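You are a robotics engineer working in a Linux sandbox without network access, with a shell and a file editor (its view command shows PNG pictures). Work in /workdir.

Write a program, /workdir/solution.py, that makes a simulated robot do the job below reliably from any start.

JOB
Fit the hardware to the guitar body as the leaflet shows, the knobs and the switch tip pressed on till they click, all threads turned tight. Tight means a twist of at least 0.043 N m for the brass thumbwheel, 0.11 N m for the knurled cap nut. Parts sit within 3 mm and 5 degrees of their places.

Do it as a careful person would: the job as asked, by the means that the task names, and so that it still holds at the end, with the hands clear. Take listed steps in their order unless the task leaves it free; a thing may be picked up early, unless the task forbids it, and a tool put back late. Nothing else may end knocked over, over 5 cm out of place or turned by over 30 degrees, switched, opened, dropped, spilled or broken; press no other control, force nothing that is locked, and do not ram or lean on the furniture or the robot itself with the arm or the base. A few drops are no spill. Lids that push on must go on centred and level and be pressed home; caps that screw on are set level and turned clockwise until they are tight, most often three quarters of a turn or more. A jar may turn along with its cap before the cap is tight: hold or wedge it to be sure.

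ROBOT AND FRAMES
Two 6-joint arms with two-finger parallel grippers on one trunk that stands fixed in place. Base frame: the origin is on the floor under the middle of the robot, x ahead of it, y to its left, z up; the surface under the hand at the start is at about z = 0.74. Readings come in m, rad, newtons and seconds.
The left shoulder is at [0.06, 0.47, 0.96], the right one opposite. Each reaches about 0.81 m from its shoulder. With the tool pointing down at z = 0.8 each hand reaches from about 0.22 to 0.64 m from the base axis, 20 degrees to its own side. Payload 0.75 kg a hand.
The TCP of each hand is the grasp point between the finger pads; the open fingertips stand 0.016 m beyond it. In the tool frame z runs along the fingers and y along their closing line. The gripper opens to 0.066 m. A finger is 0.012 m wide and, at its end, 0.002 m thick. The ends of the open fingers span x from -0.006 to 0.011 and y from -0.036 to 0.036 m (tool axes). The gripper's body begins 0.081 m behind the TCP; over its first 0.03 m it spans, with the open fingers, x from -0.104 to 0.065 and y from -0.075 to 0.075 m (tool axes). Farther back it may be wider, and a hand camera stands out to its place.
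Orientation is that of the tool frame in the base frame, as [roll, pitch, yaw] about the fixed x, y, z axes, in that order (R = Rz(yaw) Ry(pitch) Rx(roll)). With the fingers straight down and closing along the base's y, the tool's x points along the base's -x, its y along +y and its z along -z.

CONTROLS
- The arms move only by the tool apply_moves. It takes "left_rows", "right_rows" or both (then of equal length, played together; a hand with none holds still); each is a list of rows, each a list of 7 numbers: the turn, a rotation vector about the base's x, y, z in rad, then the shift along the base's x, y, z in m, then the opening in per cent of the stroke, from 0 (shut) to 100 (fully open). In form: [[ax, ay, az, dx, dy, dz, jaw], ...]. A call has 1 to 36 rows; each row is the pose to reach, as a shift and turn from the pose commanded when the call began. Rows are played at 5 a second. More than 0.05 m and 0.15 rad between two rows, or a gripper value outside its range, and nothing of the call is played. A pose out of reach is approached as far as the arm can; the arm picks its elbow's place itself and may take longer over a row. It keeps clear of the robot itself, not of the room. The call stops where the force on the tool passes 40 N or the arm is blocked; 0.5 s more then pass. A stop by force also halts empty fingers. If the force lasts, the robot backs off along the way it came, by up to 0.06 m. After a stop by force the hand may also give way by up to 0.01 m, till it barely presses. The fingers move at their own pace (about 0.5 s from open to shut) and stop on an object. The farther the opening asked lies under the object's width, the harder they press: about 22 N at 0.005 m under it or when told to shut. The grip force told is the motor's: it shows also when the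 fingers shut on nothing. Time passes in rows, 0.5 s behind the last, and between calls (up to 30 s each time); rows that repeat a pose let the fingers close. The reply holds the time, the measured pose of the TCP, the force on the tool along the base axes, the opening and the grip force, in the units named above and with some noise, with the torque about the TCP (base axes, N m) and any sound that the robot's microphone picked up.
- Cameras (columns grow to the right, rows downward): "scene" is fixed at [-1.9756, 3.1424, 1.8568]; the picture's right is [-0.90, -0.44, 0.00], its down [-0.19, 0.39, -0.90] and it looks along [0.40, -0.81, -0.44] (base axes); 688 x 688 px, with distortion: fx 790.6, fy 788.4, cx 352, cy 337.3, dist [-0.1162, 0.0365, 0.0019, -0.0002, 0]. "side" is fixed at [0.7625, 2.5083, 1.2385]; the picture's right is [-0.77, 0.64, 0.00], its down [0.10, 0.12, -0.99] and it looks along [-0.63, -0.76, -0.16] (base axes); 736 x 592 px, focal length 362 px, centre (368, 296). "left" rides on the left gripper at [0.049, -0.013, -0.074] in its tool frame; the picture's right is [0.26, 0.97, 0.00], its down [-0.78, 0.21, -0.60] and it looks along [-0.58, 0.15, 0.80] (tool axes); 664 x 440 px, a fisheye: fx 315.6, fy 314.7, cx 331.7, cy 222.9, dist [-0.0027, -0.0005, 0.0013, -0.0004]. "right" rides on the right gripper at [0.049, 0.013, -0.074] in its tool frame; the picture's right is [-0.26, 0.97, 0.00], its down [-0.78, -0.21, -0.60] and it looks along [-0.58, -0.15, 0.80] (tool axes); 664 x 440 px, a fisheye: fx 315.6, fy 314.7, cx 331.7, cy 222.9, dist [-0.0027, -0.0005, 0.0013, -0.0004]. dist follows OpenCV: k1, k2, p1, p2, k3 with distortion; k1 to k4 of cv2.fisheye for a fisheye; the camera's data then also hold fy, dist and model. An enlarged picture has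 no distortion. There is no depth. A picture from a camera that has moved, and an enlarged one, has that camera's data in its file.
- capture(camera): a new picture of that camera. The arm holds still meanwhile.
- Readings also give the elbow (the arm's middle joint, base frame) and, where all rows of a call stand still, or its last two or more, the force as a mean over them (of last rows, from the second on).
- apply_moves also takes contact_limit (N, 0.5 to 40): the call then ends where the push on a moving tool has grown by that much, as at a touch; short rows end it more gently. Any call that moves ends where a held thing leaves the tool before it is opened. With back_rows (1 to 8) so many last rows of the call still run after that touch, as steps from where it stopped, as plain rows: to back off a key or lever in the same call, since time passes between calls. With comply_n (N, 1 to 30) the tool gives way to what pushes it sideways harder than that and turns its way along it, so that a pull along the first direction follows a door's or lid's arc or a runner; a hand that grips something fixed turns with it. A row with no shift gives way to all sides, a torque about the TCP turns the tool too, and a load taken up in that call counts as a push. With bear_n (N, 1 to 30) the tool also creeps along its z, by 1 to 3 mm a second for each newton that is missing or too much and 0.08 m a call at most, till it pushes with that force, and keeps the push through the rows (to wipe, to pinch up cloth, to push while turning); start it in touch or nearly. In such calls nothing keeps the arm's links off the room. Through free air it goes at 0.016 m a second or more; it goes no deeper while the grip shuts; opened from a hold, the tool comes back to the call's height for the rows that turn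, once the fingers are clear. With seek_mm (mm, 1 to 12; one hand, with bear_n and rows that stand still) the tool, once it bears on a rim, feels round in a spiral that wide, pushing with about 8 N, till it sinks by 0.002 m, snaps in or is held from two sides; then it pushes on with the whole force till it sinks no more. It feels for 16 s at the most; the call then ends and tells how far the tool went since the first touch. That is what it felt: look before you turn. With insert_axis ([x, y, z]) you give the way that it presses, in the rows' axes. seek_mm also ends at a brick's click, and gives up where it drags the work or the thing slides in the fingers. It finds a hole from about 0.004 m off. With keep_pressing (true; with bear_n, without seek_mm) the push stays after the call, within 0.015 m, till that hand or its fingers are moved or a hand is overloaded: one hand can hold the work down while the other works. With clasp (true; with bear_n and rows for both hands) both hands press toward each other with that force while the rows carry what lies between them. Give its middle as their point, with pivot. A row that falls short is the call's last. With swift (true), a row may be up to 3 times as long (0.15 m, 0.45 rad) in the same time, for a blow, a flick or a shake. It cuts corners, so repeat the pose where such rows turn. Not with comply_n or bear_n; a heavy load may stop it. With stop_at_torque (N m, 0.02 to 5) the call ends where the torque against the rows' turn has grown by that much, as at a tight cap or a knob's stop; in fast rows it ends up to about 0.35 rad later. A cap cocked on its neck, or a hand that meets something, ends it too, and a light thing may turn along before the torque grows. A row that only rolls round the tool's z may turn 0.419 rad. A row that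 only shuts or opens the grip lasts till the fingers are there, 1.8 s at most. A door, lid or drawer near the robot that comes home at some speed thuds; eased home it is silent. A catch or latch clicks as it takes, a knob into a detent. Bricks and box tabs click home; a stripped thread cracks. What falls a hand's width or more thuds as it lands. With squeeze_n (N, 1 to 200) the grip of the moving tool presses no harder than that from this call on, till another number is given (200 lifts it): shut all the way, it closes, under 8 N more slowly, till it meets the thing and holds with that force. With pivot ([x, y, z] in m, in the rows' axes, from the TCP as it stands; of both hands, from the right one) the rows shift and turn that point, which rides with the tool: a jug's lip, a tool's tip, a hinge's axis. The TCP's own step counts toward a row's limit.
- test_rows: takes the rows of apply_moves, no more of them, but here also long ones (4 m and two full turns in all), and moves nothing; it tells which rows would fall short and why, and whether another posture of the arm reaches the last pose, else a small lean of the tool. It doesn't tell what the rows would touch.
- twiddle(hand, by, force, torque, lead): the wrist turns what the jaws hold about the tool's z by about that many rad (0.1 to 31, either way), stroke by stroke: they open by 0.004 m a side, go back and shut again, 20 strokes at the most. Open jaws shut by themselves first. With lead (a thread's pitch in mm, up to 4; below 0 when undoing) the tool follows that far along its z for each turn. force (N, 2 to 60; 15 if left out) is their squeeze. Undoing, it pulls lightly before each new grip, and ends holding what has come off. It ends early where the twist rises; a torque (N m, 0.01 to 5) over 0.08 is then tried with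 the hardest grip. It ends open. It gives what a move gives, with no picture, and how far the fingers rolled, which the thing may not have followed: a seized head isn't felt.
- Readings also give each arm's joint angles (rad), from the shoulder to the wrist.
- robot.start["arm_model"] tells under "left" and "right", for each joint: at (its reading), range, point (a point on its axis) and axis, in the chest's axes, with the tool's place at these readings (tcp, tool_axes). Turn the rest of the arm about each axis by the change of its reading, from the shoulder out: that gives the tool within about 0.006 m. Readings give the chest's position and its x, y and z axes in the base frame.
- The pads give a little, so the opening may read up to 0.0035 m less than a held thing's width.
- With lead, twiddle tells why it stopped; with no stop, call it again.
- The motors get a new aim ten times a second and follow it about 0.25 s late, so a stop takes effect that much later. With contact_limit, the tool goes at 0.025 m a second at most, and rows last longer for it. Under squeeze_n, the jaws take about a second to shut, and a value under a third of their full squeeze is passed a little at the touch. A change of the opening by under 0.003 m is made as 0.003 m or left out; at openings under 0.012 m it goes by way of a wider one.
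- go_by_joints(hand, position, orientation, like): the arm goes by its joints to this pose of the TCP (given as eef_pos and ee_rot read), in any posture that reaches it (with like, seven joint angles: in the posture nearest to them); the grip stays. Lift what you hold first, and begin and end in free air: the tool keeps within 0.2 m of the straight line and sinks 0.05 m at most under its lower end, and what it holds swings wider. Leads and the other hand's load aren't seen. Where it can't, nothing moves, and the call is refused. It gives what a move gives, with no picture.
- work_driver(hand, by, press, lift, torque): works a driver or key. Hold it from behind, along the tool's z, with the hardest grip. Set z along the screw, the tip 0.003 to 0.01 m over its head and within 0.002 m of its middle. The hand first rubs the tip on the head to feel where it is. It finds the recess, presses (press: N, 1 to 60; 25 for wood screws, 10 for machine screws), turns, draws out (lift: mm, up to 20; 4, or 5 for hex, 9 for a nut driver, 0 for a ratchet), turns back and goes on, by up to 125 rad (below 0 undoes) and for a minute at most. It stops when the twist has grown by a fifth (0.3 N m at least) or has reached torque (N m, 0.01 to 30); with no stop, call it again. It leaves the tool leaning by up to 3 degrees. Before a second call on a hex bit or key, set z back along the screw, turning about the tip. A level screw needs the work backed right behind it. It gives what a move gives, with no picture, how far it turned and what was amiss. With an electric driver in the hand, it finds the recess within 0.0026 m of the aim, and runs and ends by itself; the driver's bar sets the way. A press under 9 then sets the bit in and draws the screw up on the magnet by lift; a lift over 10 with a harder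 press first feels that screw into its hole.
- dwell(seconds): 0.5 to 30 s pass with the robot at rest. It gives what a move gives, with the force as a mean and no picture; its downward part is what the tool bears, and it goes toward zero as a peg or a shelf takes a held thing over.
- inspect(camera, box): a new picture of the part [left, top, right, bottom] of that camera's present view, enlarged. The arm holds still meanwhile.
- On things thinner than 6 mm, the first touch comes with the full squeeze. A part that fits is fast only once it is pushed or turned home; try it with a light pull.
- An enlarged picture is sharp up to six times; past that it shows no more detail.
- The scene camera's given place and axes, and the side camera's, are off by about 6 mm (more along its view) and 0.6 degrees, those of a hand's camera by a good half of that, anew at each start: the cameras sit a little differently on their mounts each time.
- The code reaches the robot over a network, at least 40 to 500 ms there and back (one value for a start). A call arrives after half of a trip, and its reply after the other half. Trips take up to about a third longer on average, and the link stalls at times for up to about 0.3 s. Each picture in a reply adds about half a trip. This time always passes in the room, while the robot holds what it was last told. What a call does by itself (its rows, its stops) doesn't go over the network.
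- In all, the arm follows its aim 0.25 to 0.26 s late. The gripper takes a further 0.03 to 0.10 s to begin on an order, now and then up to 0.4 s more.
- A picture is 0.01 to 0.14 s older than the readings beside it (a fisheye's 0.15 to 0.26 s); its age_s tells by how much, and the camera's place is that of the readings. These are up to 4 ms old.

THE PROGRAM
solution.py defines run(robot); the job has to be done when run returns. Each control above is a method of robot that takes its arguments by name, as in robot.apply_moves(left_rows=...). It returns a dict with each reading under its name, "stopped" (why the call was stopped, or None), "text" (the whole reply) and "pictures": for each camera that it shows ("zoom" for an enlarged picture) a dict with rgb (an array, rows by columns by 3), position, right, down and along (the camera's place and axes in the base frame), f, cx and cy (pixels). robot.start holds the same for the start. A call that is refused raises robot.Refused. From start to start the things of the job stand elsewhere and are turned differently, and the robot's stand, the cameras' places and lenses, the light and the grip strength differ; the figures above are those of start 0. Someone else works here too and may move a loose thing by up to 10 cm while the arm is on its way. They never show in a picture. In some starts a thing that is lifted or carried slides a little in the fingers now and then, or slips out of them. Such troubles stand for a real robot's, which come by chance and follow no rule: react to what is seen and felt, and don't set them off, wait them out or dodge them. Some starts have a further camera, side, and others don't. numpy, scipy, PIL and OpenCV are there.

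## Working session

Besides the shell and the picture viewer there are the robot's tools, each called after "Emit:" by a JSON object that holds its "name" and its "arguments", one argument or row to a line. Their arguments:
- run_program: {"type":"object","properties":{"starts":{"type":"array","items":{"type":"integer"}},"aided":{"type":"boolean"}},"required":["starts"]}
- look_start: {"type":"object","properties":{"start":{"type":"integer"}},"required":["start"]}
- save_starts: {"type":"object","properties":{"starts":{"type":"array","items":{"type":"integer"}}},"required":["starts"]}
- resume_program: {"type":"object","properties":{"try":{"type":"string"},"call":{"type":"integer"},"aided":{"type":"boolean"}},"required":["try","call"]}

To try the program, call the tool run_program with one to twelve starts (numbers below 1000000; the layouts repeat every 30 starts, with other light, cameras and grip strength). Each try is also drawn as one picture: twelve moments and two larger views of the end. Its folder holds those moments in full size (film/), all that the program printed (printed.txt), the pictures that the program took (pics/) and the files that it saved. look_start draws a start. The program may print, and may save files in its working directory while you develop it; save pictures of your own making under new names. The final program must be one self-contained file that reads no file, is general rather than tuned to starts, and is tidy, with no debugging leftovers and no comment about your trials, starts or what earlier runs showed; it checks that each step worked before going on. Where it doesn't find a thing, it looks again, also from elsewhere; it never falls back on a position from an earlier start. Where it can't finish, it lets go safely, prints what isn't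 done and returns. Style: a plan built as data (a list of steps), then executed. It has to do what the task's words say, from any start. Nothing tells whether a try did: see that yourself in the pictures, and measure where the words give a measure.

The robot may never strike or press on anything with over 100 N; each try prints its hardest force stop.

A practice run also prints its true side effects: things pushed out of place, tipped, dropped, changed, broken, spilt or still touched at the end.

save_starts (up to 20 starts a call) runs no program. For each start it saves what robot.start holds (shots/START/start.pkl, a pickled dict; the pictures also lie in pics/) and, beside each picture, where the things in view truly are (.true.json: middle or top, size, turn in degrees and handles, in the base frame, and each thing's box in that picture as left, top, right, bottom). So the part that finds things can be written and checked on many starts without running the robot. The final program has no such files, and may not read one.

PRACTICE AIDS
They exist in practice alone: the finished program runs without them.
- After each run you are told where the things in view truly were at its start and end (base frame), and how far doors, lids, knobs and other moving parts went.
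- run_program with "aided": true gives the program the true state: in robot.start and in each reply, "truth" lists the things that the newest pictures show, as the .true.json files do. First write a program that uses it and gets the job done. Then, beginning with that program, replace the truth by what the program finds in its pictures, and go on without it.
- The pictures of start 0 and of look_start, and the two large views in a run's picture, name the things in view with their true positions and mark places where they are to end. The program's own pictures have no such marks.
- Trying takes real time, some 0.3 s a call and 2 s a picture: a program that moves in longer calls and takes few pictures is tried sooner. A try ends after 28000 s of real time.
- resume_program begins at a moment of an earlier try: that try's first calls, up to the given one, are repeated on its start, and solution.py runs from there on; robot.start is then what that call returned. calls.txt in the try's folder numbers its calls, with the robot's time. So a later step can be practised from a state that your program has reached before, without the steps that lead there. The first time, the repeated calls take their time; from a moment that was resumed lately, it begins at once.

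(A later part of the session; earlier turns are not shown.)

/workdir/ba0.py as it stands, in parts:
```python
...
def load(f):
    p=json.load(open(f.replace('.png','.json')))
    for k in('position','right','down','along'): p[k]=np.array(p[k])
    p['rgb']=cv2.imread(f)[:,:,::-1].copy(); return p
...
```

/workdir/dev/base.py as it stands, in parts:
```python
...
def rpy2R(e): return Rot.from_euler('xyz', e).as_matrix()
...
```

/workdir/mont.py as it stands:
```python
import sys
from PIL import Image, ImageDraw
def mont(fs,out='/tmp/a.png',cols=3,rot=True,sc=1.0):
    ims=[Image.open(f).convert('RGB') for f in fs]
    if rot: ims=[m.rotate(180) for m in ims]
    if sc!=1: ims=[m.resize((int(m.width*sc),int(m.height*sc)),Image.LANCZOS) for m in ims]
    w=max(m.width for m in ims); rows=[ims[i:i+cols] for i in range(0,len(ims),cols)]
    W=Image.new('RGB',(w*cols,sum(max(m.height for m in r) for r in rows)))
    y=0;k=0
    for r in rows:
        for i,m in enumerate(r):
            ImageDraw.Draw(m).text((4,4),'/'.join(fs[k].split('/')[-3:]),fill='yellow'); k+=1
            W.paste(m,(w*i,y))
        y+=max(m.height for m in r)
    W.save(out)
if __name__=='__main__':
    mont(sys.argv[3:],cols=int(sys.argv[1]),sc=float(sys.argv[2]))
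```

Emit:
{"name": "run_program", "arguments": {
  "starts": [0,2,5,7]
}}

```text
start 0: the program ran to its end; ended at 47 s after 43 calls; force stops 0; side effects: none; picture: runs/008_start0/film.png
truly, at the start (base frame, m): cream pickup middle [0.628, 0.224, 0.753], turned -101.0 degrees; black pickup middle [0.517, 0.315, 0.753], turned -168.0 degrees; bridge middle [0.338, 0.093, 0.747], turned -95.0 degrees; stop tailpiece middle [0.641, 0.348, 0.747], turned -99.0 degrees; brass thumbwheel middle [0.493, -0.351, 0.759], turned 71.0 degrees; brass thumbwheel middle [0.478, -0.393, 0.759], turned 71.0 degrees; knurled cap nut middle [0.504, -0.31, 0.747], turned 20.0 degrees; knurled cap nut middle [0.413, -0.457, 0.747], turned 167.0 degrees; control knob middle [0.345, -0.047, 0.748], turned -85.0 degrees; control knob middle [0.268, -0.365, 0.748], turned 123.0 degrees; switch tip middle [0.383, -0.33, 0.748], turned -128.0 degrees; peg board middle [0.507, -0.403, 0.75], turned -109.0 degrees; guitar body middle [0.568, -0.064, 0.773], turned -90.0 degrees
truly, at the end (base frame, m): cream pickup middle [0.628, 0.224, 0.753], turned -101.0 degrees; black pickup middle [0.517, 0.315, 0.753], turned -168.0 degrees; bridge middle [0.338, 0.093, 0.747], turned -95.0 degrees; stop tailpiece middle [0.641, 0.348, 0.747], turned -99.0 degrees; brass thumbwheel middle [0.493, -0.351, 0.759], turned 71.0 degrees; brass thumbwheel middle [0.478, -0.393, 0.759], turned 71.0 degrees; knurled cap nut middle [0.504, -0.31, 0.747], turned 20.0 degrees; knurled cap nut middle [0.413, -0.457, 0.747], turned 167.0 degrees; control knob middle [0.345, -0.047, 0.748], turned -85.0 degrees; control knob middle [0.268, -0.365, 0.748], turned 123.0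 degrees; switch tip middle [0.383, -0.33, 0.748], turned -128.0 degrees; guitar body middle [0.568, -0.064, 0.773], turned -90.0 degrees; peg board middle [0.507, -0.403, 0.75], turned -109.0 degrees; leaflet middle [0.846, -0.091, 0.873], turned -91.0 degrees; pole piece middle [0.225, 0.623, 0.758], turned 90.0 degrees; pickup cover middle [0.4, 0.65, 0.752], turned -93.0 degrees
5, 0.04]
go right [ 0.4937 -0.1231  0.8689] err [ -2.3  -5.2 -10.5] [-1.02  1.13 -0.05] None [-4.2, -4.0, 0.0] [] t 26.9
cmd [ 10  10 -16  20  20  20] lag [-4.2 11.6 13.4 -1.2  1.5 -3.1] ikdiff [-0.4 -1.1  3.2 -0.1 -3.3 -0.4] [-4.2, -4.0, 0.0] [0.01, 0.0, 0.03]
go right [ 0.4982 -0.1207  0.9231] err [ -3.4  -4.6 -26.4] [-1.6   2.25 -0.51] None [2.0, 1.9, -1.1] [] t 28.3
cmd [  50  -50  -80 -100  100 -100] lag [-3.8 34.6 22.7  4.5 -8.5  5.8] ikdiff [ 1.2  0.9 -0.1  0.2  1.8 -1.3] [2.0, 1.9, -1.1] [0.01, 0.01, -0.04]
go right [ 0.5  -0.13  0.87] err [-1.9  0.1 -4.8] [-0.6   0.66  0.4 ] None [1.0, 1.1, 0.9] [] t 30.2
cmd [0 0 0 0 0 0] lag [ 2.5 11.4 -5.4 -0.6  9.3 -4.7] ikdiff [ 0.9 -0.8  2.   0.3 -2.1 -1.8] [1.0, 1.1, 0.9] [-0.02, 0.03, 0.03]
go right [ 0.4998 -0.1335  0.8546] err [-1.4  0.6 -5.6] [-0.79  0.54  0.65] None [0.9, -0.2, 1.1] [] t 31.9
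cmd [-15  15  24  30 -30  30] lag [  4.   15.8 -10.7  -4.7  10.7  -6.3] ikdiff [ 0.4 -1.2  2.3  0.4 -3.5 -0.2] [0.9, -0.2, 1.1] [-0.05, -0.01, 0.04]
go right [ 0.5  -0.13  0.87] err [ -3.6  -7.  -19.8] [-1.52  2.14 -0.74] None [-0.7, -0.2, -1.8] [] t 33.1
cmd [0 0 0 0 0 0] lag [-6.6 29.5 11.3  2.4  5.3  5.5] ikdiff [-1.   0.   1.3 -1.7 -1.1  1.1] [-0.7, -0.2, -1.8] [0.04, 0.05, -0.05]
go right [ 0.5  -0.13  0.87] err [ -3.2  -6.5 -19.1] [-1.56  2.02 -0.63] None [-0.7, -0.2, -1.5] [] t 35.4
cmd [0 0 0 0 0 0] lag [-5.7 30.2  7.7  0.5  6.9  4.9] ikdiff [ 0.1 -0.7  2.9  0.2 -2.7 -0.4] [-0.7, -0.2, -1.5] [-0.02, 0.03, -0.04]
100 0.066 0.0
go right [ 0.5  -0.13  0.87] err [ -3.1  -6.1 -18.6] [-1.41  1.81 -0.63] None [0.5, 0.1, -0.7] [] t 38.4
cmd [0 0 0 0 0 0] lag [-5.2 27.3 11.4  0.1  1.6  5.7] ikdiff [-0.5  0.2 -0.8  0.6  0.6 -1.2] [0.5, 0.1, -0.7] [-0.07, 0.04, -0.02]
60 0.04 0.0
go right [ 0.5  -0.13  0.87] err [ -2.2  -5.3 -18.3] [-1.16  1.68 -0.61] None [2.3, 2.7, -0.8] [] t 40.9
cmd [0 0 0 0 0 0] lag [-5.8 28.2  8.9  2.2 -1.4  4.4] ikdiff [ 0.1 -0.7 -0.3 -1.4 -0.4  0.1] [2.3, 2.7, -0.8] [-0.02, 0.05, -0.02]
30 0.02 0.2
go right [ 0.5  -0.13  0.87] err [ -3.1  -5.5 -17.7] [-1.3   1.83 -0.44] None [-1.2, -2.0, -0.4] [] t 43.9
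cmd [0 0 0 0 0 0] lag [-5.  26.9  9.1  2.1  3.2  2.1] ikdiff [-0.6  0.6 -0.5 -1.4 -1.   0.4] [-1.2, -2.0, -0.4] [0.02, -0.02, -0.05]
10 0.006 0.0
go right [ 0.5  -0.13  0.87] err [ -3.3  -5.4 -17. ] [-1.38  1.93 -0.33] None [-1.8, -1.4, 0.1] [] t 46.3
cmd [0 0 0 0 0 0] lag [-4.7 27.4  5.6  2.4  8.3  0.1] ikdiff [-0.9  0.1  1.9  0.3 -1.1 -0.6] [-1.8, -1.4, 0.1] [-0.02, -0.06, -0.03]
0 0.0 17.5

start 2: the program ran to its end; ended at 37 s after 43 calls; force stops 0; side effects: none; picture: runs/008_start2/film.png
truly, at the start (base frame, m): cream pickup middle [0.556, 0.294, 0.753], turned 72.0 degrees; black pickup middle [0.411, 0.407, 0.753], turned 43.0 degrees; bridge middle [0.609, 0.378, 0.747], turned -112.0 degrees; stop tailpiece middle [0.704, 0.432, 0.747], turned -28.0 degrees; brass thumbwheel middle [0.462, -0.292, 0.759], turned 96.0 degrees; brass thumbwheel middle [0.467, -0.337, 0.759], turned 96.0 degrees; knurled cap nut middle [0.439, -0.408, 0.749], turned -86.0 degrees; knurled cap nut middle [0.683, -0.329, 0.747], turned 115.0 degrees; control knob middle [0.461, -0.506, 0.748], turned -10.0 degrees; control knob middle [0.617, -0.252, 0.748], turned 91.0 degrees; switch tip middle [0.634, -0.431, 0.748], turned 148.0 degrees; peg board middle [0.497, -0.333, 0.75], turned -84.0 degrees; guitar body middle [0.568, -0.014, 0.773], turned -90.0 degrees
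truly, at the end (base frame, m): cream pickup middle [0.556, 0.294, 0.753], turned 72.0 degrees; black pickup middle [0.411, 0.407, 0.753], turned 43.0 degrees; bridge middle [0.609, 0.378, 0.747], turned -112.0 degrees; stop tailpiece middle [0.704, 0.432, 0.747], turned -28.0 degrees; brass thumbwheel middle [0.462, -0.292, 0.759], turned 96.0 degrees; brass thumbwheel middle [0.467, -0.337, 0.759], turned 96.0 degrees; knurled cap nut middle [0.439, -0.408, 0.749], turned -86.0 degrees; knurled cap nut middle [0.683, -0.329, 0.747], turned 115.0 degrees; control knob middle [0.461, -0.506, 0.748], turned -10.0 degrees; control knob middle [0.617, -0.252, 0.748], turned 91.0 degrees; switch tip middle [0.634, -0.431, 0.748], turned 148.0 degrees; guitar body middle [0.568, -0.014, 0.773], turned -90.0 degrees; peg board middle [0.497, -0.333, 0.75], turned -84.0 degrees; leaflet middle [0.841, -0.017, 0.873], turned -91.0 degrees; pole piece middle [0.225, 0.673, 0.758], turned 90.0 degrees; pickup cover middle [0.4, 0.7, 0.752], turned -93.0 degrees
1] [-0.02, -0.01, 0.06]
go right [ 0.4937 -0.1231  0.8689] err [ -2.4  -5.9 -10.6] [-1.31  1.09 -0.07] None [-5.0, -4.1, 0.9] [] t 21.4
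cmd [ 10  10 -16  20  20  20] lag [-3.5 11.7 13.5 -5.7  3.9 -1.1] ikdiff [-0.4  0.9 -0.4  0.5  0.6 -0.5] [-5.0, -4.1, 0.9] [0.05, -0.07, 0.06]
go right [ 0.4982 -0.1207  0.9231] err [ -3.5  -4.7 -25.9] [-1.95  2.38 -0.27] None [-0.1, -0.6, -2.1] [] t 22.6
cmd [  50  -50  -80 -100  100 -100] lag [-2.8 37.9 15.   1.9  0.9  1.5] ikdiff [-0.1  1.8 -2.9 -0.2  1.6 -0. ] [-0.1, -0.6, -2.1] [0.07, 0.03, -0.06]
go right [ 0.5  -0.13  0.87] err [-2.   0.1 -5.2] [-0.7   0.53  0.21] None [0.4, 0.4, 0.0] [] t 24.0
cmd [0 0 0 0 0 0] lag [ 3.7 11.  -3.2 -3.8  7.   0.6] ikdiff [-0.6 -0.4  0.4  1.6 -0.5 -1.1] [0.4, 0.4, 0.0] [-0.07, 0.03, 0.06]
go right [ 0.4998 -0.1335  0.8546] err [-2.9  0.5 -5.3] [-0.78  0.49  0.59] None [0.7, 0.5, 1.0] [] t 25.3
cmd [-15  15  24  30 -30  30] lag [ 5.8  9.8 -0.5 -5.5  5.7 -3.2] ikdiff [ 0.3  0.8 -0.3  1.2  1.8  0.6] [0.7, 0.5, 1.0] [-0.1, 0.03, 0.04]
go right [ 0.5  -0.13  0.87] err [ -2.6  -4.9 -15.1] [-1.12  1.8  -0.54] None [-3.5, -2.3, -0.7] [] t 26.3
cmd [0 0 0 0 0 0] lag [-5.4 25.2  3.2  4.3  8.4  2.6] ikdiff [-0.5 -0.6  0.9  0.4 -1.9 -2.2] [-3.5, -2.3, -0.7] [-0.01, 0.0, -0.01]
go right [ 0.5  -0.13  0.87] err [ -2.1  -4.1 -15. ] [-0.98  1.59 -0.42] None [0.6, 0.1, 0.6] [] t 28.1
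cmd [0 0 0 0 0 0] lag [-4.8 25.1  3.3  4.1  3.9  1.4] ikdiff [-1.1 -0.5  0.8 -1.3 -0.5 -0.9] [0.6, 0.1, 0.6] [0.01, 0.05, 0.0]
100 0.066 0.1
go right [ 0.5  -0.13  0.87] err [ -1.6  -3.5 -15. ] [-0.88  1.31 -0.3 ] None [2.9, 1.1, 0.2] [] t 30.6
cmd [0 0 0 0 0 0] lag [-3.9 24.3  5.1  2.3 -1.9  0.9] ikdiff [ 0.   0.3 -0.9 -1.6  0.4 -0.4] [2.9, 1.1, 0.2] [-0.02, 0.04, -0.02]
60 0.04 0.0
go right [ 0.5  -0.13  0.87] err [ -2.1  -3.9 -14.9] [-1.1   1.28 -0.21] None [-0.5, -1.1, -0.7] [] t 32.6
cmd [0 0 0 0 0 0] lag [-2.7 23.1  7.  -1.3 -0.6  1.3] ikdiff [-1.2  1.5 -2.8  1.   2.1 -0.9] [-0.5, -1.1, -0.7] [0.05, -0.03, 0.0]
30 0.02 0.0
go right [ 0.5  -0.13  0.87] err [ -3.4  -4.4 -14.5] [-1.28  1.65 -0.22] None [-2.7, -1.8, -0.5] [] t 34.7
cmd [0 0 0 0 0 0] lag [-2.6 22.9  5.7  0.7  8.   0.6] ikdiff [ 0.7  1.8 -1.5  0.1  0.5 -0.2] [-2.7, -1.8, -0.5] [0.04, -0.05, 0.03]
10 0.006 0.1
go right [ 0.5  -0.13  0.87] err [ -2.9  -4.3 -14.3] [-1.26  1.54 -0.22] None [-1.6, -0.8, 0.4] [] t 36.7
cmd [0 0 0 0 0 0] lag [-2.6 23.1  4.6 -0.4  7.   0.9] ikdiff [ 0.7  1.5 -2.5  0.1  1.4 -0.5] [-1.6, -0.8, 0.4] [-0.02, 0.03, -0.06]
0 0.0 25.6

start 5: the program ran to its end; ended at 43 s after 43 calls; force stops 0; side effects: none; picture: runs/008_start5/film.png
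truly, at the start (base frame, m): cream pickup middle [0.544, 0.28, 0.753], turned -69.0 degrees; black pickup middle [0.333, 0.08, 0.753], turned -26.0 degrees; bridge middle [0.453, 0.379, 0.747], turned 87.0 degrees; stop tailpiece middle [0.703, 0.252, 0.747], turned -110.0 degrees; brass thumbwheel middle [0.488, -0.408, 0.759], turned 99.0 degrees; brass thumbwheel middle [0.495, -0.453, 0.759], turned 99.0 degrees; knurled cap nut middle [0.359, -0.097, 0.747], turned -34.0 degrees; knurled cap nut middle [0.675, -0.388, 0.747], turned 130.0 degrees; control knob middle [0.63, -0.464, 0.748], turned 149.0 degrees; control knob middle [0.303, -0.378, 0.748], turned -167.0 degrees; switch tip middle [0.39, -0.3, 0.748], turned -167.0 degrees; guitar body middle [0.568, -0.064, 0.773], turned -90.0 degrees; peg board middle [0.524, -0.448, 0.75], turned -81.0 degrees
truly, at the end (base frame, m): cream pickup middle [0.544, 0.28, 0.753], turned -69.0 degrees; black pickup middle [0.333, 0.08, 0.753], turned -26.0 degrees; bridge middle [0.453, 0.379, 0.747], turned 87.0 degrees; stop tailpiece middle [0.703, 0.252, 0.747], turned -110.0 degrees; brass thumbwheel middle [0.488, -0.408, 0.759], turned 99.0 degrees; brass thumbwheel middle [0.495, -0.453, 0.759], turned 99.0 degrees; knurled cap nut middle [0.359, -0.097, 0.747], turned -34.0 degrees; control knob middle [0.63, -0.464, 0.748], turned 149.0 degrees; switch tip middle [0.39, -0.3, 0.748], turned -167.0 degrees; guitar body middle [0.568, -0.064, 0.773], turned -90.0 degrees; peg board middle [0.524, -0.448, 0.75], turned -81.0 degrees; leaflet middle [0.838, -0.06, 0.873], turned -90.0 degrees; pickup cover middle [0.4, 0.65, 0.752], turned -93.0 degrees; wound coil middle [0.31, 0.655, 0.747], turned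 -86.0 degrees; drilled block middle [0.225, 0.665, 0.747], turned -90.0 degrees
.02]
go right [ 0.4937 -0.1231  0.8689] err [ -2.5  -5.6 -10.7] [-0.84  1.04  0.08] None [-3.7, -2.3, 0.1] [] t 24.6
cmd [ 10  10 -16  20  20  20] lag [-5.1  7.4 22.   0.5 -6.3 -6.4] ikdiff [ 0.6  0.6  0.6  0.3 -1.1  0. ] [-3.7, -2.3, 0.1] [0.03, -0.04, 0.02]
go right [ 0.4982 -0.1207  0.9231] err [ -3.3  -4.9 -26.3] [-1.96  2.62 -0.65] None [0.4, -0.1, -2.4] [] t 25.9
cmd [  50  -50  -80 -100  100 -100] lag [-4.1 42.   8.4  4.3  7.3  5.7] ikdiff [-0.4 -0.   1.2  0.5 -1.7 -1.1] [0.4, -0.1, -2.4] [0.07, -0.07, -0.02]
go right [ 0.5  -0.13  0.87] err [-1.2 -0.5 -6.3] [-0.7   0.52  0.61] None [0.3, 0.6, 1.2] [] t 27.6
cmd [0 0 0 0 0 0] lag [ 1.8 12.9 -2.9 -3.2  4.4 -8.4] ikdiff [-0.3  1.1  0.5 -1.   0.2  1.1] [0.3, 0.6, 1.2] [-0.04, 0.04, 0.04]
go right [ 0.4998 -0.1335  0.8546] err [-2.7  0.2 -6.6] [-0.68  0.61  0.77] None [-0.4, -0.9, 1.4] [] t 29.1
cmd [-15  15  24  30 -30  30] lag [ 4.  11.6  0.5 -2.3  3.4 -8.9] ikdiff [ 0.4  1.4 -0.9  0.1  1.2 -0.4] [-0.4, -0.9, 1.4] [-0.01, -0.07, 0.02]
go right [ 0.5  -0.13  0.87] err [ -5.1  -5.3 -19. ] [-1.44  2.04 -0.74] None [-2.8, -2.1, -1.7] [] t 30.3
cmd [0 0 0 0 0 0] lag [-2.4 26.3 14.6  2.   3.1  9.8] ikdiff [ 0.9  1.7 -1.   0.8  1.5 -0.2] [-2.8, -2.1, -1.7] [0.09, -0.01, -0.04]
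go right [ 0.5  -0.13  0.87] err [ -4.4  -4.5 -17.3] [-1.32  1.94 -0.61] None [-1.9, -1.6, -0.7] [] t 32.4
cmd [0 0 0 0 0 0] lag [-2.3 26.3  8.8  2.9  6.1  7.4] ikdiff [ 0.8  1.7 -1.1 -0.1 -0.5  0.3] [-1.9, -1.6, -0.7] [0.07, -0.03, -0.06]
100 0.066 0.1
go right [ 0.5  -0.13  0.87] err [ -3.7  -4.8 -16.9] [-1.46  1.74 -0.57] None [-0.7, -0.6, -1.4] [] t 35.0
cmd [0 0 0 0 0 0] lag [-2.1 26.4  7.3 -1.4  6.4  8. ] ikdiff [ 0.6 -0.4 -0.7 -0.8 -0.8 -0.3] [-0.7, -0.6, -1.4] [-0.02, 0.0, -0.02]
60 0.04 0.0
go right [ 0.5  -0.13  0.87] err [ -3.9  -4.7 -17.7] [-1.41  1.75 -0.45] None [-1.1, -1.1, -1.3] [] t 37.3
cmd [0 0 0 0 0 0] lag [-2.1 26.5 10.  -0.4  3.1  5.8] ikdiff [ 0.6 -0.5 -0.3  0.2 -0.5  0.8] [-1.1, -1.1, -1.3] [0.0, -0.04, -0.04]
30 0.02 0.1
go right [ 0.5  -0.13  0.87] err [ -3.9  -4.2 -17.3] [-1.29  1.77 -0.33] None [-0.9, -0.8, -1.1] [] t 39.9
cmd [0 0 0 0 0 0] lag [-2.  26.4  8.7  1.5  3.3  3.2] ikdiff [ 0.5 -0.4  0.9 -0.7 -2.7  1.4] [-0.9, -0.8, -1.1] [0.0, -0.02, -0.01]
10 0.006 0.0
go right [ 0.5  -0.13  0.87] err [ -3.5  -4.6 -17.2] [-1.43  1.51 -0.23] None [1.5, 0.6, -0.4] [] t 42.2
cmd [0 0 0 0 0 0] lag [-1.4 24.9 11.3 -3.3  0.1  3.5] ikdiff [-0.1  1.1 -1.7 -0.9  0.5  1.1] [1.5, 0.6, -0.4] [-0.01, 0.06, -0.06]
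0 0.0 19.6

start 7: the program ran to its end; ended at 34 s after 43 calls; force stops 0; side effects: none; picture: runs/008_start7/film.png
truly, at the start (base frame, m): cream pickup middle [0.416, 0.196, 0.753], turned -3.0 degrees; black pickup middle [0.551, 0.209, 0.753], turned -163.0 degrees; bridge middle [0.415, 0.336, 0.747], turned -168.0 degrees; stop tailpiece middle [0.629, 0.237, 0.747], turned -18.0 degrees; brass thumbwheel middle [0.6, -0.403, 0.759], turned 102.0 degrees; brass thumbwheel middle [0.61, -0.447, 0.759], turned 102.0 degrees; knurled cap nut middle [0.5, -0.295, 0.747], turned -111.0 degrees; knurled cap nut middle [0.622, -0.327, 0.747], turned -88.0 degrees; control knob middle [0.375, -0.315, 0.748], turned 155.0 degrees; control knob middle [0.412, -0.256, 0.748], turned 67.0 degrees; switch tip middle [0.543, -0.439, 0.745], turned -45.0 degrees
truly, at the end (base frame, m): cream pickup middle [0.416, 0.196, 0.753], turned -3.0 degrees; black pickup middle [0.551, 0.209, 0.753], turned -163.0 degrees; bridge middle [0.415, 0.336, 0.747], turned -168.0 degrees; stop tailpiece middle [0.629, 0.237, 0.747], turned -18.0 degrees; brass thumbwheel middle [0.6, -0.403, 0.759], turned 102.0 degrees; brass thumbwheel middle [0.61, -0.447, 0.759], turned 102.0 degrees; knurled cap nut middle [0.5, -0.295, 0.747], turned -111.0 degrees; control knob middle [0.375, -0.315, 0.748], turned 155.0 degrees; control knob middle [0.412, -0.256, 0.748], turned 67.0 degrees; switch tip middle [0.543, -0.439, 0.745], turned -45.0 degrees; guitar body middle [0.618, -0.064, 0.773], turned -90.0 degrees; peg board middle [0.639, -0.441, 0.75], turned -78.0 degrees; pole piece middle [0.275, 0.623, 0.758], turned 90.0 degrees; pole piece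 middle [0.275, 0.651, 0.758], turned 90.0 degrees; wound coil middle [0.36, 0.655, 0.747], turned -86.0 degrees; pickup cover middle [0.45, 0.65, 0.752], turned -93.0 degrees
 [ 0.4937 -0.1231  0.8689] err [-2.7 -3.9 -9.5] [-1.    0.96  0.01] None [-4.1, -4.7, -0.9] [] t 20.2
cmd [ 10  10 -16  20  20  20] lag [-1.3 10.6 12.1 -2.9  1.4 -0.8] ikdiff [-0.3 -0.5  0.8  1.7 -1.9 -2.5] [-4.1, -4.7, -0.9] [-0.01, -0.05, 0.04]
go right [ 0.4982 -0.1207  0.9231] err [ -2.8  -3.4 -23.9] [-1.87  2.34 -0.42] None [-0.1, -0.2, -1.0] [] t 21.3
cmd [  50  -50  -80 -100  100 -100] lag [-2.  42.   0.8  2.5 10.1  3.7] ikdiff [-0.6 -0.9  1.   1.2 -1.7  1. ] [-0.1, -0.2, -1.0] [0.05, -0.01, -0.04]
go right [ 0.5  -0.13  0.87] err [-3.3 -1.3 -8.3] [-0.48  0.62  0.29] None [0.0, -0.1, 1.4] [] t 22.6
cmd [0 0 0 0 0 0] lag [ 1.7  5.6 17.5  0.3 -9.5 -3. ] ikdiff [-0.3  0.5  0.4  0.4 -0.  -1.3] [0.0, -0.1, 1.4] [-0.08, 0.05, 0.07]
go right [ 0.4998 -0.1335  0.8546] err [-4.4 -0.5 -8.7] [-0.69  0.73  0.49] None [0.6, 0.7, 0.4] [] t 23.6
cmd [-15  15  24  30 -30  30] lag [ 4.7  8.5 13.5 -1.6 -4.7 -3.3] ikdiff [-0.3  0.5 -0.7 -0.6  2.1  2. ] [0.6, 0.7, 0.4] [-0.06, 0.01, 0.04]
go right [ 0.5  -0.13  0.87] err [ -4.3  -5.3 -20.6] [-1.22  1.67 -0.56] None [-0.8, -1.5, -1.4] [] t 24.6
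cmd [0 0 0 0 0 0] lag [ -3.   24.6  23.6   1.  -11.9   7. ] ikdiff [ 1.5 -0.5 -0.7 -1.2  2.3  0.7] [-0.8, -1.5, -1.4] [0.06, 0.0, -0.04]
go right [ 0.5  -0.13  0.87] err [ -4.1  -5.1 -20.2] [-1.22  1.67 -0.56] None [-1.1, -0.8, -0.9] [] t 26.2
cmd [0 0 0 0 0 0] lag [-3.  25.3 20.9  1.  -9.9  7. ] ikdiff [ 1.4 -1.2  1.9 -1.2  0.3  0.7] [-1.1, -0.8, -0.9] [0.04, -0.02, -0.02]
100 0.0661 0.0
go right [ 0.5  -0.13  0.87] err [ -4.1  -5.4 -18.5] [-1.44  1.63 -0.52] None [-1.6, -1.3, 0.3] [] t 28.2
cmd [0 0 0 0 0 0] lag [-2.1 24.1 17.3 -2.5 -3.   7.7] ikdiff [ 0.6 -0.   0.6  0.3  0.5  0. ] [-1.6, -1.3, 0.3] [0.03, -0.04, -0.01]
60 0.0399 0.1
go right [ 0.5  -0.13  0.87] err [ -3.5  -4.7 -16.4] [-1.43  1.52 -0.46] None [-1.4, -0.3, -0.2] [] t 30.1
cmd [0 0 0 0 0 0] lag [-1.5 23.9 10.4 -3.5  2.3  7.4] ikdiff [-0.1  0.1  0.4 -0.8  2.2  0.4] [-1.4, -0.3, -0.2] [0.04, 0.02, -0.07]
30 0.0199 0.1
go right [ 0.5  -0.13  0.87] err [ -4.1  -4.2 -16.1] [-1.28  1.65 -0.22] None [-1.8, -1.1, -1.6] [] t 32.0
cmd [0 0 0 0 0 0] lag [-1.5 22.9 11.1  0.5  2.5  2.1] ikdiff [-0.1  1.1 -2.3  0.2  1.9  0.7] [-1.8, -1.1, -1.6] [0.02, -0.06, -0.02]
10 0.0059 0.0
go right [ 0.5  -0.13  0.87] err [ -3.7  -4.3 -15.9] [-1.33  1.65 -0.22] None [-1.4, -1.2, -0.3] [] t 33.7
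cmd [0 0 0 0 0 0] lag [-1.7 24.2  8.2 -0.3  4.8  2. ] ikdiff [ 0.2 -0.1  0.7 -1.9 -0.3  0.8] [-1.4, -1.2, -0.3] [-0.03, 0.02, -0.01]
0 0.0 26.2
```

```bash
cd /workdir; head -22 runs/008_start2/printed.txt | cut -c1-200 | tail -20; grep '^cmd' runs/008_start2/printed.txt | cut -c1-200 | sed 's/ikdiff \[[^]]*\]//'; python3 - <<'E'
exec(open('/workdir/dev/base.py').read())
L=pickle.load(open('/workdir/runs/008_start2/log.pkl','rb'))
for d in L:
    if 'z' in d:
        print(d['r']['right_eef_pos'],d['r']['clock'],[ (k,d[k].get('right_eef_pos'),d[k]['pictures'][list(d[k]['pictures'])[0]]['position']) for k in('c','z') if k in d])
print(L[-1]['c'].keys(), L[-1]['c']['text'])
E
```

```text
left_eef_pos: [0.3292, 0.3514, 1.0052]
left_ee_rot: [-3.132, -0.007, -3.138]
left_ft_force: [2.1, -0.9, 1.3]
left_torque: [0.03, 0.04, 0.05]
left_gripper_width: 0.066
left_finger_force: 0.1
left_joint angles: [0.407, -0.192, 0.0, 1.969, 0.012, 1.37, 0.407]
left_elbow: [0.0611, 0.4698, 1.266]
right_eef_pos: [0.4953, -0.135, 0.8591]
right_ee_rot: [-3.128, 0.069, -2.979]
right_ft_force: [-4.2, -3.3, 0.7]
right_torque: [-0.01, 0.06, 0.05]
right_gripper_width: 0.066
right_finger_force: 0.0
right_joint angles: [0.672, 0.757, 0.0, 1.079, -0.047, 1.253, 0.524]
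right_elbow: [0.255, -0.3151, 1.137]
chest position: [0.0001, -0.0001, 0.9601]
chest axes: [[1.0, 0.0, 0.0], [0.0, 1.0, 0.0], [0.0, 0.0, 1.0]]
[ 0.67589504  0.74537436  1.06584026 -0.05176453  1.24451383  0.53156155] 2.9799435719013445e-07
cmd [0 0 0 0 0 0] lag [-3.2 10.6 16.2  4.2  6.5 -8.1] ikdiff [-0.7  1.1 -3.1  0.5  2.   0.6] [-4.2, -3.3, 0.7] [-0.01, 0.06, 0.05]
cmd [0 0 0 0 0 0] lag [-3.2 10.6 16.2  4.2  6.5 -8.1]  [-4.2, -3.3, 0.7] [-0.01, 0.06, 0.05]
cmd [ 50  50 -80 100 100 100] lag [ 0.7  5.5 24.2 -4.9 -6.5 -3.2]  [-4.2, -4.9, 0.2] [-0.02, -0.06, 0.03]
cmd [ 40  40 -64  80  80  80] lag [ 3.6 16.1  8.4  1.8  0.3  3.3]  [3.2, 2.6, 0.6] [-0.03, 0.03, -0.04]
cmd [ 30  30 -48  60  60  60] lag [ 0.3 27.8 -2.5  4.4  5.2 -1.1]  [3.1, 3.3, 0.7] [0.01, 0.05, 0.01]
cmd [ 20  20 -32  40  40  40] lag [ 3.9 37.6  3.5  2.9  0.7  1.1]  [5.3, 4.1, -0.7] [-0.04, 0.04, -0.1]
cmd [ 10  10 -16  20  20  20] lag [ 2.9 37.5  3.5  1.7  0.2  1.5]  [6.0, 4.9, -1.1] [-0.01, 0.06, -0.03]
cmd [0 0 0 0 0 0] lag [ 2.2 39.2 -0.7  6.   3.1  1.1]  [5.8, 3.8, -0.4] [-0.01, 0.05, -0.04]
cmd [0 0 0 0 0 0] lag [ 2.  38.3 -0.1  6.   3.4  0.8]  [5.0, 4.4, -1.5] [0.02, 0.07, -0.02]
cmd [-25 -25  40 -50 -50 -50] lag [ 1.8 39.6 -4.1  5.7  6.7  3.3]  [5.3, 4.8, -0.6] [-0.04, 0.1, -0.07]
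cmd [-20 -20  32 -40 -40 -40] lag [-3.5 34.6  5.3 -0.3  3.8 -1.7]  [1.0, 0.6, -2.2] [0.01, -0.05, 0.04]
cmd [-15 -15  24 -30 -30 -30] lag [-4.  29.2 12.  -2.   2.3 -0.7]  [-0.9, 0.7, -0.4] [-0.03, 0.03, 0.03]
cmd [-10 -10  16 -20 -20 -20] lag [-5.3 23.8 11.6 -0.7  3.8 -0.8]  [-2.3, -2.7, -0.2] [0.01, -0.06, 0.04]
cmd [ -5  -5   8 -10 -10 -10] lag [-2.7 19.2 15.6  3.4 -1.6 -5.4]  [-3.2, -2.0, -0.1] [-0.01, -0.06, 0.03]
cmd [0 0 0 0 0 0] lag [-2.8 14.  21.8 -4.6 -2.3 -2.5]  [-2.4, -2.9, -0.7] [0.01, -0.02, 0.04]
cmd [ 5  5 -8 10 10 10] lag [-4.2 10.5 15.3 -3.3  0.5 -3.2]  [-2.3, -2.6, -0.1] [-0.02, -0.01, 0.06]
cmd [ 10  10 -16  20  20  20] lag [-3.5 11.7 13.5 -5.7  3.9 -1.1]  [-5.0, -4.1, 0.9] [0.05, -0.07, 0.06]
cmd [  50  -50  -80 -100  100 -100] lag [-2.8 37.9 15.   1.9  0.9  1.5]  [-0.1, -0.6, -2.1] [0.07, 0.03, -0.06]
cmd [0 0 0 0 0 0] lag [ 3.7 11.  -3.2 -3.8  7.   0.6]  [0.4, 0.4, 0.0] [-0.07, 0.03, 0.06]
cmd [-15  15  24  30 -30  30] lag [ 5.8  9.8 -0.5 -5.5  5.7 -3.2]  [0.7, 0.5, 1.0] [-0.1, 0.03, 0.04]
cmd [0 0 0 0 0 0] lag [-5.4 25.2  3.2  4.3  8.4  2.6]  [-3.5, -2.3, -0.7] [-0.01, 0.0, -0.01]
cmd [0 0 0 0 0 0] lag [-4.8 25.1  3.3  4.1  3.9  1.4]  [0.6, 0.1, 0.6] [0.01, 0.05, 0.0]
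cmd [0 0 0 0 0 0] lag [-3.9 24.3  5.1  2.3 -1.9  0.9]  [2.9, 1.1, 0.2] [-0.02, 0.04, -0.02]
cmd [0 0 0 0 0 0] lag [-2.7 23.1  7.  -1.3 -0.6  1.3]  [-0.5, -1.1, -0.7] [0.05, -0.03, 0.0]
cmd [0 0 0 0 0 0] lag [-2.6 22.9  5.7  0.7  8.   0.6]  [-2.7, -1.8, -0.5] [0.04, -0.05, 0.03]
cmd [0 0 0 0 0 0] lag [-2.6 23.1  4.6 -0.4  7.   0.9]  [-1.6, -0.8, 0.4] [-0.02, 0.03, -0.06]
[0.4953, -0.135, 0.8591] 4.2 [('z', None, array([ 0.4415, -0.1295,  0.9303]))]
[0.4634, -0.1005, 0.8553] 5.6 [('z', None, array([ 0.4171, -0.0936,  0.9316]))]
[0.4777, -0.1108, 0.8523] 7.8 [('z', None, array([ 0.4287, -0.1045,  0.9273]))]
[0.4951, -0.1309, 0.8484] 11.0 [('z', None, array([ 0.4412, -0.1253,  0.9202]))]
[0.5106, -0.1483, 0.8522] 14.0 [('z', None, array([ 0.4529, -0.1435,  0.9207]))]
[0.4961, -0.1362, 0.8557] 19.2 [('z', None, array([ 0.4417, -0.1307,  0.9267]))]
[0.4947, -0.1254, 0.8972] 22.6 [('z', None, array([ 0.4353, -0.1231,  0.9645]))]
[0.498, -0.1299, 0.8648] 24.0 [('z', None, array([ 0.4424, -0.1253,  0.9347]))]
[0.4974, -0.1349, 0.8549] 26.3 [('z', None, array([ 0.4435, -0.1288,  0.9262]))]
[0.4979, -0.1341, 0.855] 28.1 [('c', None, array([ 0.4436, -0.1285,  0.9262])), ('z', None, array([ 0.4436, -0.1285,  0.9262]))]
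[0.4979, -0.1339, 0.8551] 32.6 [('c', None, array([ 0.4434, -0.128 ,  0.9262])), ('z', None, array([ 0.4434, -0.1279,  0.9262]))]
[0.4971, -0.1343, 0.8557] 36.7 [('c', None, array([ 0.4424, -0.128 ,  0.9266])), ('z', None, array([ 0.4424, -0.1279,  0.9266]))]
dict_keys(['stopped', 'text', 'taken', 'pictures']) taken
```

```bash
cd /workdir; ls runs/008_start2/pics/*.png | tail -9; python3 mont.py 3 0.9 $(ls runs/008_start5/pics/*right.png | tail -5) $(ls runs/008_start7/pics/*right.png | tail -3|head -1) $(ls runs/008_start5/pics/*zoom.png | tail -3)
```

```text
runs/008_start2/pics/034_zoom.png
runs/008_start2/pics/037_right.png
runs/008_start2/pics/038_zoom.png
runs/008_start2/pics/040_right.png
runs/008_start2/pics/043_right.png
runs/008_start2/pics/044_zoom.png
runs/008_start2/pics/046_right.png
runs/008_start2/pics/048_right.png
runs/008_start2/pics/049_zoom.png
```

View /tmp/a.png

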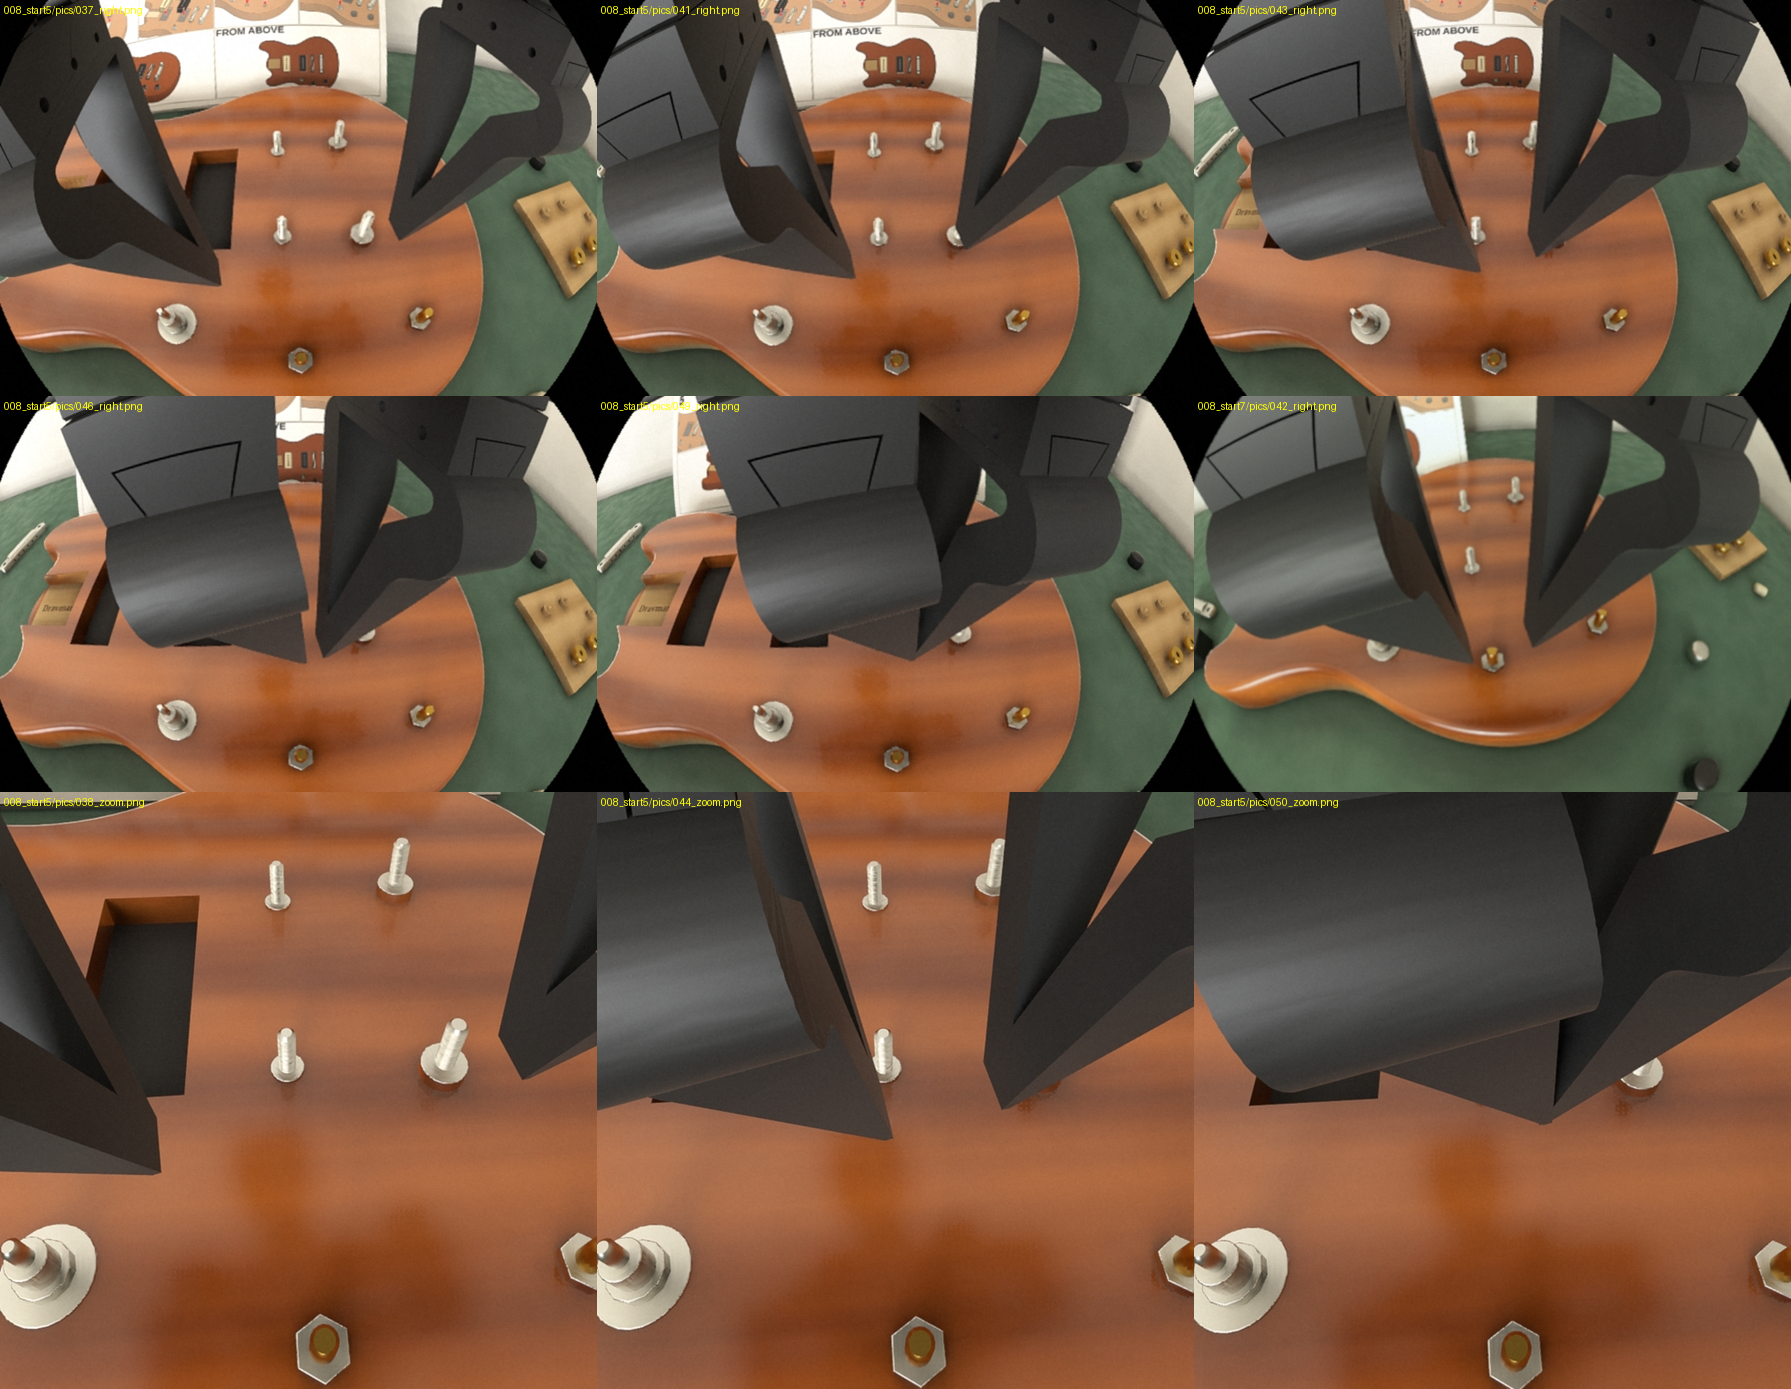

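```bash
cd /workdir; cat > dev/vis.py <<'E'
import json, glob
def unit(v):
    v=np.asarray(v,float); return v/np.linalg.norm(v,axis=-1,keepdims=True)
class Picture:
    def __init__(s,d):
        s.rgb=np.ascontiguousarray(d['rgb']); s.img=s.rgb.astype(np.float32)
        s.f=d['f']; s.fy=d.get('fy',d['f']); s.c=np.array([d['cx'],d['cy']],float)
        s.k=np.array(d['dist']) if d.get('model')=='fisheye' else None
        s.p=np.array(d['position'],float)
        s.R=Rot.from_matrix(np.array([d['right'],d['down'],d['along']]).T).as_matrix()
        s.h,s.w=s.rgb.shape[:2]
    def px(s,C):
        C=np.atleast_2d(C)
        if s.k is None: g=1/np.maximum(C[:,2],1e-4)
        else:
            r=np.hypot(C[:,0],C[:,1]); t=np.arctan2(r,C[:,2]); k=s.k; t2=t*t
            g=t*(1+t2*(k[0]+t2*(k[1]+t2*(k[2]+t2*k[3]))))/np.maximum(r,1e-9)
        return C[:,:2]*g[:,None]*[s.f,s.fy]+s.c+OFF
    def rays(s,uv):
        m=(np.atleast_2d(uv)-s.c-OFF)/[s.f,s.fy]
        if s.k is None: return unit(np.c_[m,np.ones(len(m))])
        d=np.maximum(np.hypot(*m.T),1e-9); t=d.copy(); k=s.k
        for _ in range(4):
            t2=t*t; t=d/(1+t2*(k[0]+t2*(k[1]+t2*(k[2]+t2*k[3]))))
        return np.c_[m*(np.sin(t)/d)[:,None],np.cos(t)]
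OFF=-0.5
def loadpic(f):
    p=json.load(open(f.replace('.png','.json'))); p['rgb']=cv2.imread(f)[:,:,::-1]; return Picture(p)
def normals(pic,P,T,O):
    uv=pic.px(P); t=unit(pic.px(P+1e-4*T)-uv+1e-12); n=np.c_[t[:,1],-t[:,0]]
    n*=np.where(((pic.px(P+1e-4*O)-uv)*n).sum(1)<0,-1,1)[:,None]
    return uv,n
def search(pic,uv,n,W,reach,sig=1.0,span=2):
    m=int(np.ceil(reach+3*sig)); st=np.arange(-m,m+1,dtype=np.float32); t=np.c_[-n[:,1],n[:,0]]
    prof=0
    for a in(-span,0,span):
        g=((uv+a*t)[:,None,:]+st[None,:,None]*n[:,None,:]).astype(np.float32)
        prof=prof+cv2.remap(pic.img,g[...,0],g[...,1],cv2.INTER_LINEAR,borderMode=cv2.BORDER_REPLICATE)/3
    from scipy.ndimage import gaussian_filter1d as gf
    r=-gf(np.einsum('nsc,nc->ns',prof,W),sig,axis=1,order=1,mode='nearest')
    pk=(r[:,1:-1]>=r[:,2:])&(r[:,1:-1]>r[:,:-2])&(np.abs(st[1:-1])<=reach)
    sc=np.where(pk,np.sqrt(np.maximum(r[:,1:-1],0))*np.exp(-0.7*(st[1:-1]/reach)**2),0)
    i=sc.argmax(1)+1; k=np.arange(len(i)); a,b,c=r[k,i-1],r[k,i],r[k,i+1]
    off=st[i]+np.clip(0.5*(a-c)/np.minimum(a-2*b+c,-1e-6),-1,1)
    ok=(sc.max(1)>0)&(uv>3).all(1)&(uv<[pic.w-4,pic.h-4]).all(1)
    return off,np.where(ok,b,0)
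def seg(a,b,o,n,lo=0.08,hi=0.92):
    a=np.array(a,float);b=np.array(b,float); u=np.linspace(lo,hi,n)[:,None]
    return a+u*(b-a),np.tile(unit(b-a),(n,1)),np.tile(np.array(o,float),(n,1))
def cat(L): return [np.concatenate(x) for x in zip(*L)]
def draw(pic,items,out,sc=1,rot=True):
    im=cv2.resize(pic.rgb[:,:,::-1],None,fx=sc,fy=sc,interpolation=cv2.INTER_CUBIC)
    for uv,col in items:
        for u in uv:
            if np.abs(u).max()<5000: cv2.circle(im,tuple(np.round(((u+.5)*sc-.5)*16).astype(int).tolist()),14,col,-1,cv2.LINE_AA,4)
    if rot: im=im[::-1,::-1]
    if out: cv2.imwrite(out,im)
    return np.ascontiguousarray(im)
E
cat > fing.py <<'E'
exec(open('/workdir/dev/base.py').read());exec(open('/workdir/dev/vis.py').read())
from scipy.optimize import least_squares
# nominal mount
L=pickle.load(open('runs/008_start5/log.pkl','rb'))
for d in L[-5:]:
    p=Picture(d['c']['pictures']['right']);R=rpy2R(d['r']['right_ee_rot'])
    print((R.T@(p.p-d['r']['right_eef_pos'])).round(4),(R.T@p.R).round(4).T.tolist())
Rm=Rot.from_matrix([rpy2R(d['r']['right_ee_rot']).T@Picture(d['c']['pictures']['right']).R for d in L[-5:]]).mean().as_matrix()
print(Rm.T.round(4))
tm=np.array([0.0485,0.013,-0.0748])
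# triangulate corners from hand-picked montage points (start 5)
def un(X,Y,x0,y0,w,h): return [w-.5-(X+.5-x0)/.9,h-.5-(Y+.5-y0)/.9]
Z=[Picture(L[i]['z']['pictures']['zoom']) for i in(-5,-3,-1)]
pts={'n2':[(160,1172),(892,1138),(1551,1123)],'n1':[(157,1117)],'f2':[(523,1079),(1002,1108),(1553,1122)],'f1':[(498,1036),(984,1061)]}
for k,v in pts.items():
    s=1 if k[0]=='n' else -1
    def r(x): return np.concatenate([Z[i].px((x+[0,s*w/2,0]-tm)@Rm)[0]-un(*u,597.6*i,792,664,664) for i,(u,w) in enumerate(zip(v,(0.066,0.02,0)))])
    if len(v)>1:
        q=least_squares(r,[0,0,0.016],x_scale=.01);print(k,(q.x*1000).round(2),q.fun.round(1))
E
python3 fing.py
```

```text
[ 0.0491  0.0124 -0.0748] [[-0.2571, 0.9664, 0.0022], [-0.7759, -0.205, -0.5967], [-0.5762, -0.1551, 0.8025]]
[ 0.0492  0.0123 -0.0749] [[-0.2564, 0.9666, 0.002], [-0.776, -0.2046, -0.5966], [-0.5763, -0.1545, 0.8025]]
[ 0.0491  0.0123 -0.0746] [[-0.2562, 0.9666, 0.0017], [-0.7759, -0.2046, -0.5967], [-0.5765, -0.1542, 0.8025]]
[ 0.0492  0.0124 -0.0748] [[-0.2557, 0.9667, 0.0019], [-0.7756, -0.204, -0.5973], [-0.5771, -0.1542, 0.802]]
[ 0.049   0.0125 -0.0752] [[-0.256, 0.9667, 0.0025], [-0.7766, -0.2041, -0.596], [-0.5756, -0.1545, 0.803]]
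[[-0.2563  0.9666  0.0021]
 [-0.776  -0.2045 -0.5967]
 [-0.5763 -0.1545  0.8025]]
n2 [13.91 -2.49 14.47] [ 0.8 -0.5 -3.   0.6  2.3 -0.1]
f2 [12.06 -3.61 18.71] [ 1.1 -0.3 -3.7 -0.3  2.6  0.6]
f1 [ 2.92 -2.47 16.74] [ 0.2  0.8 -0.2 -0.8]
```

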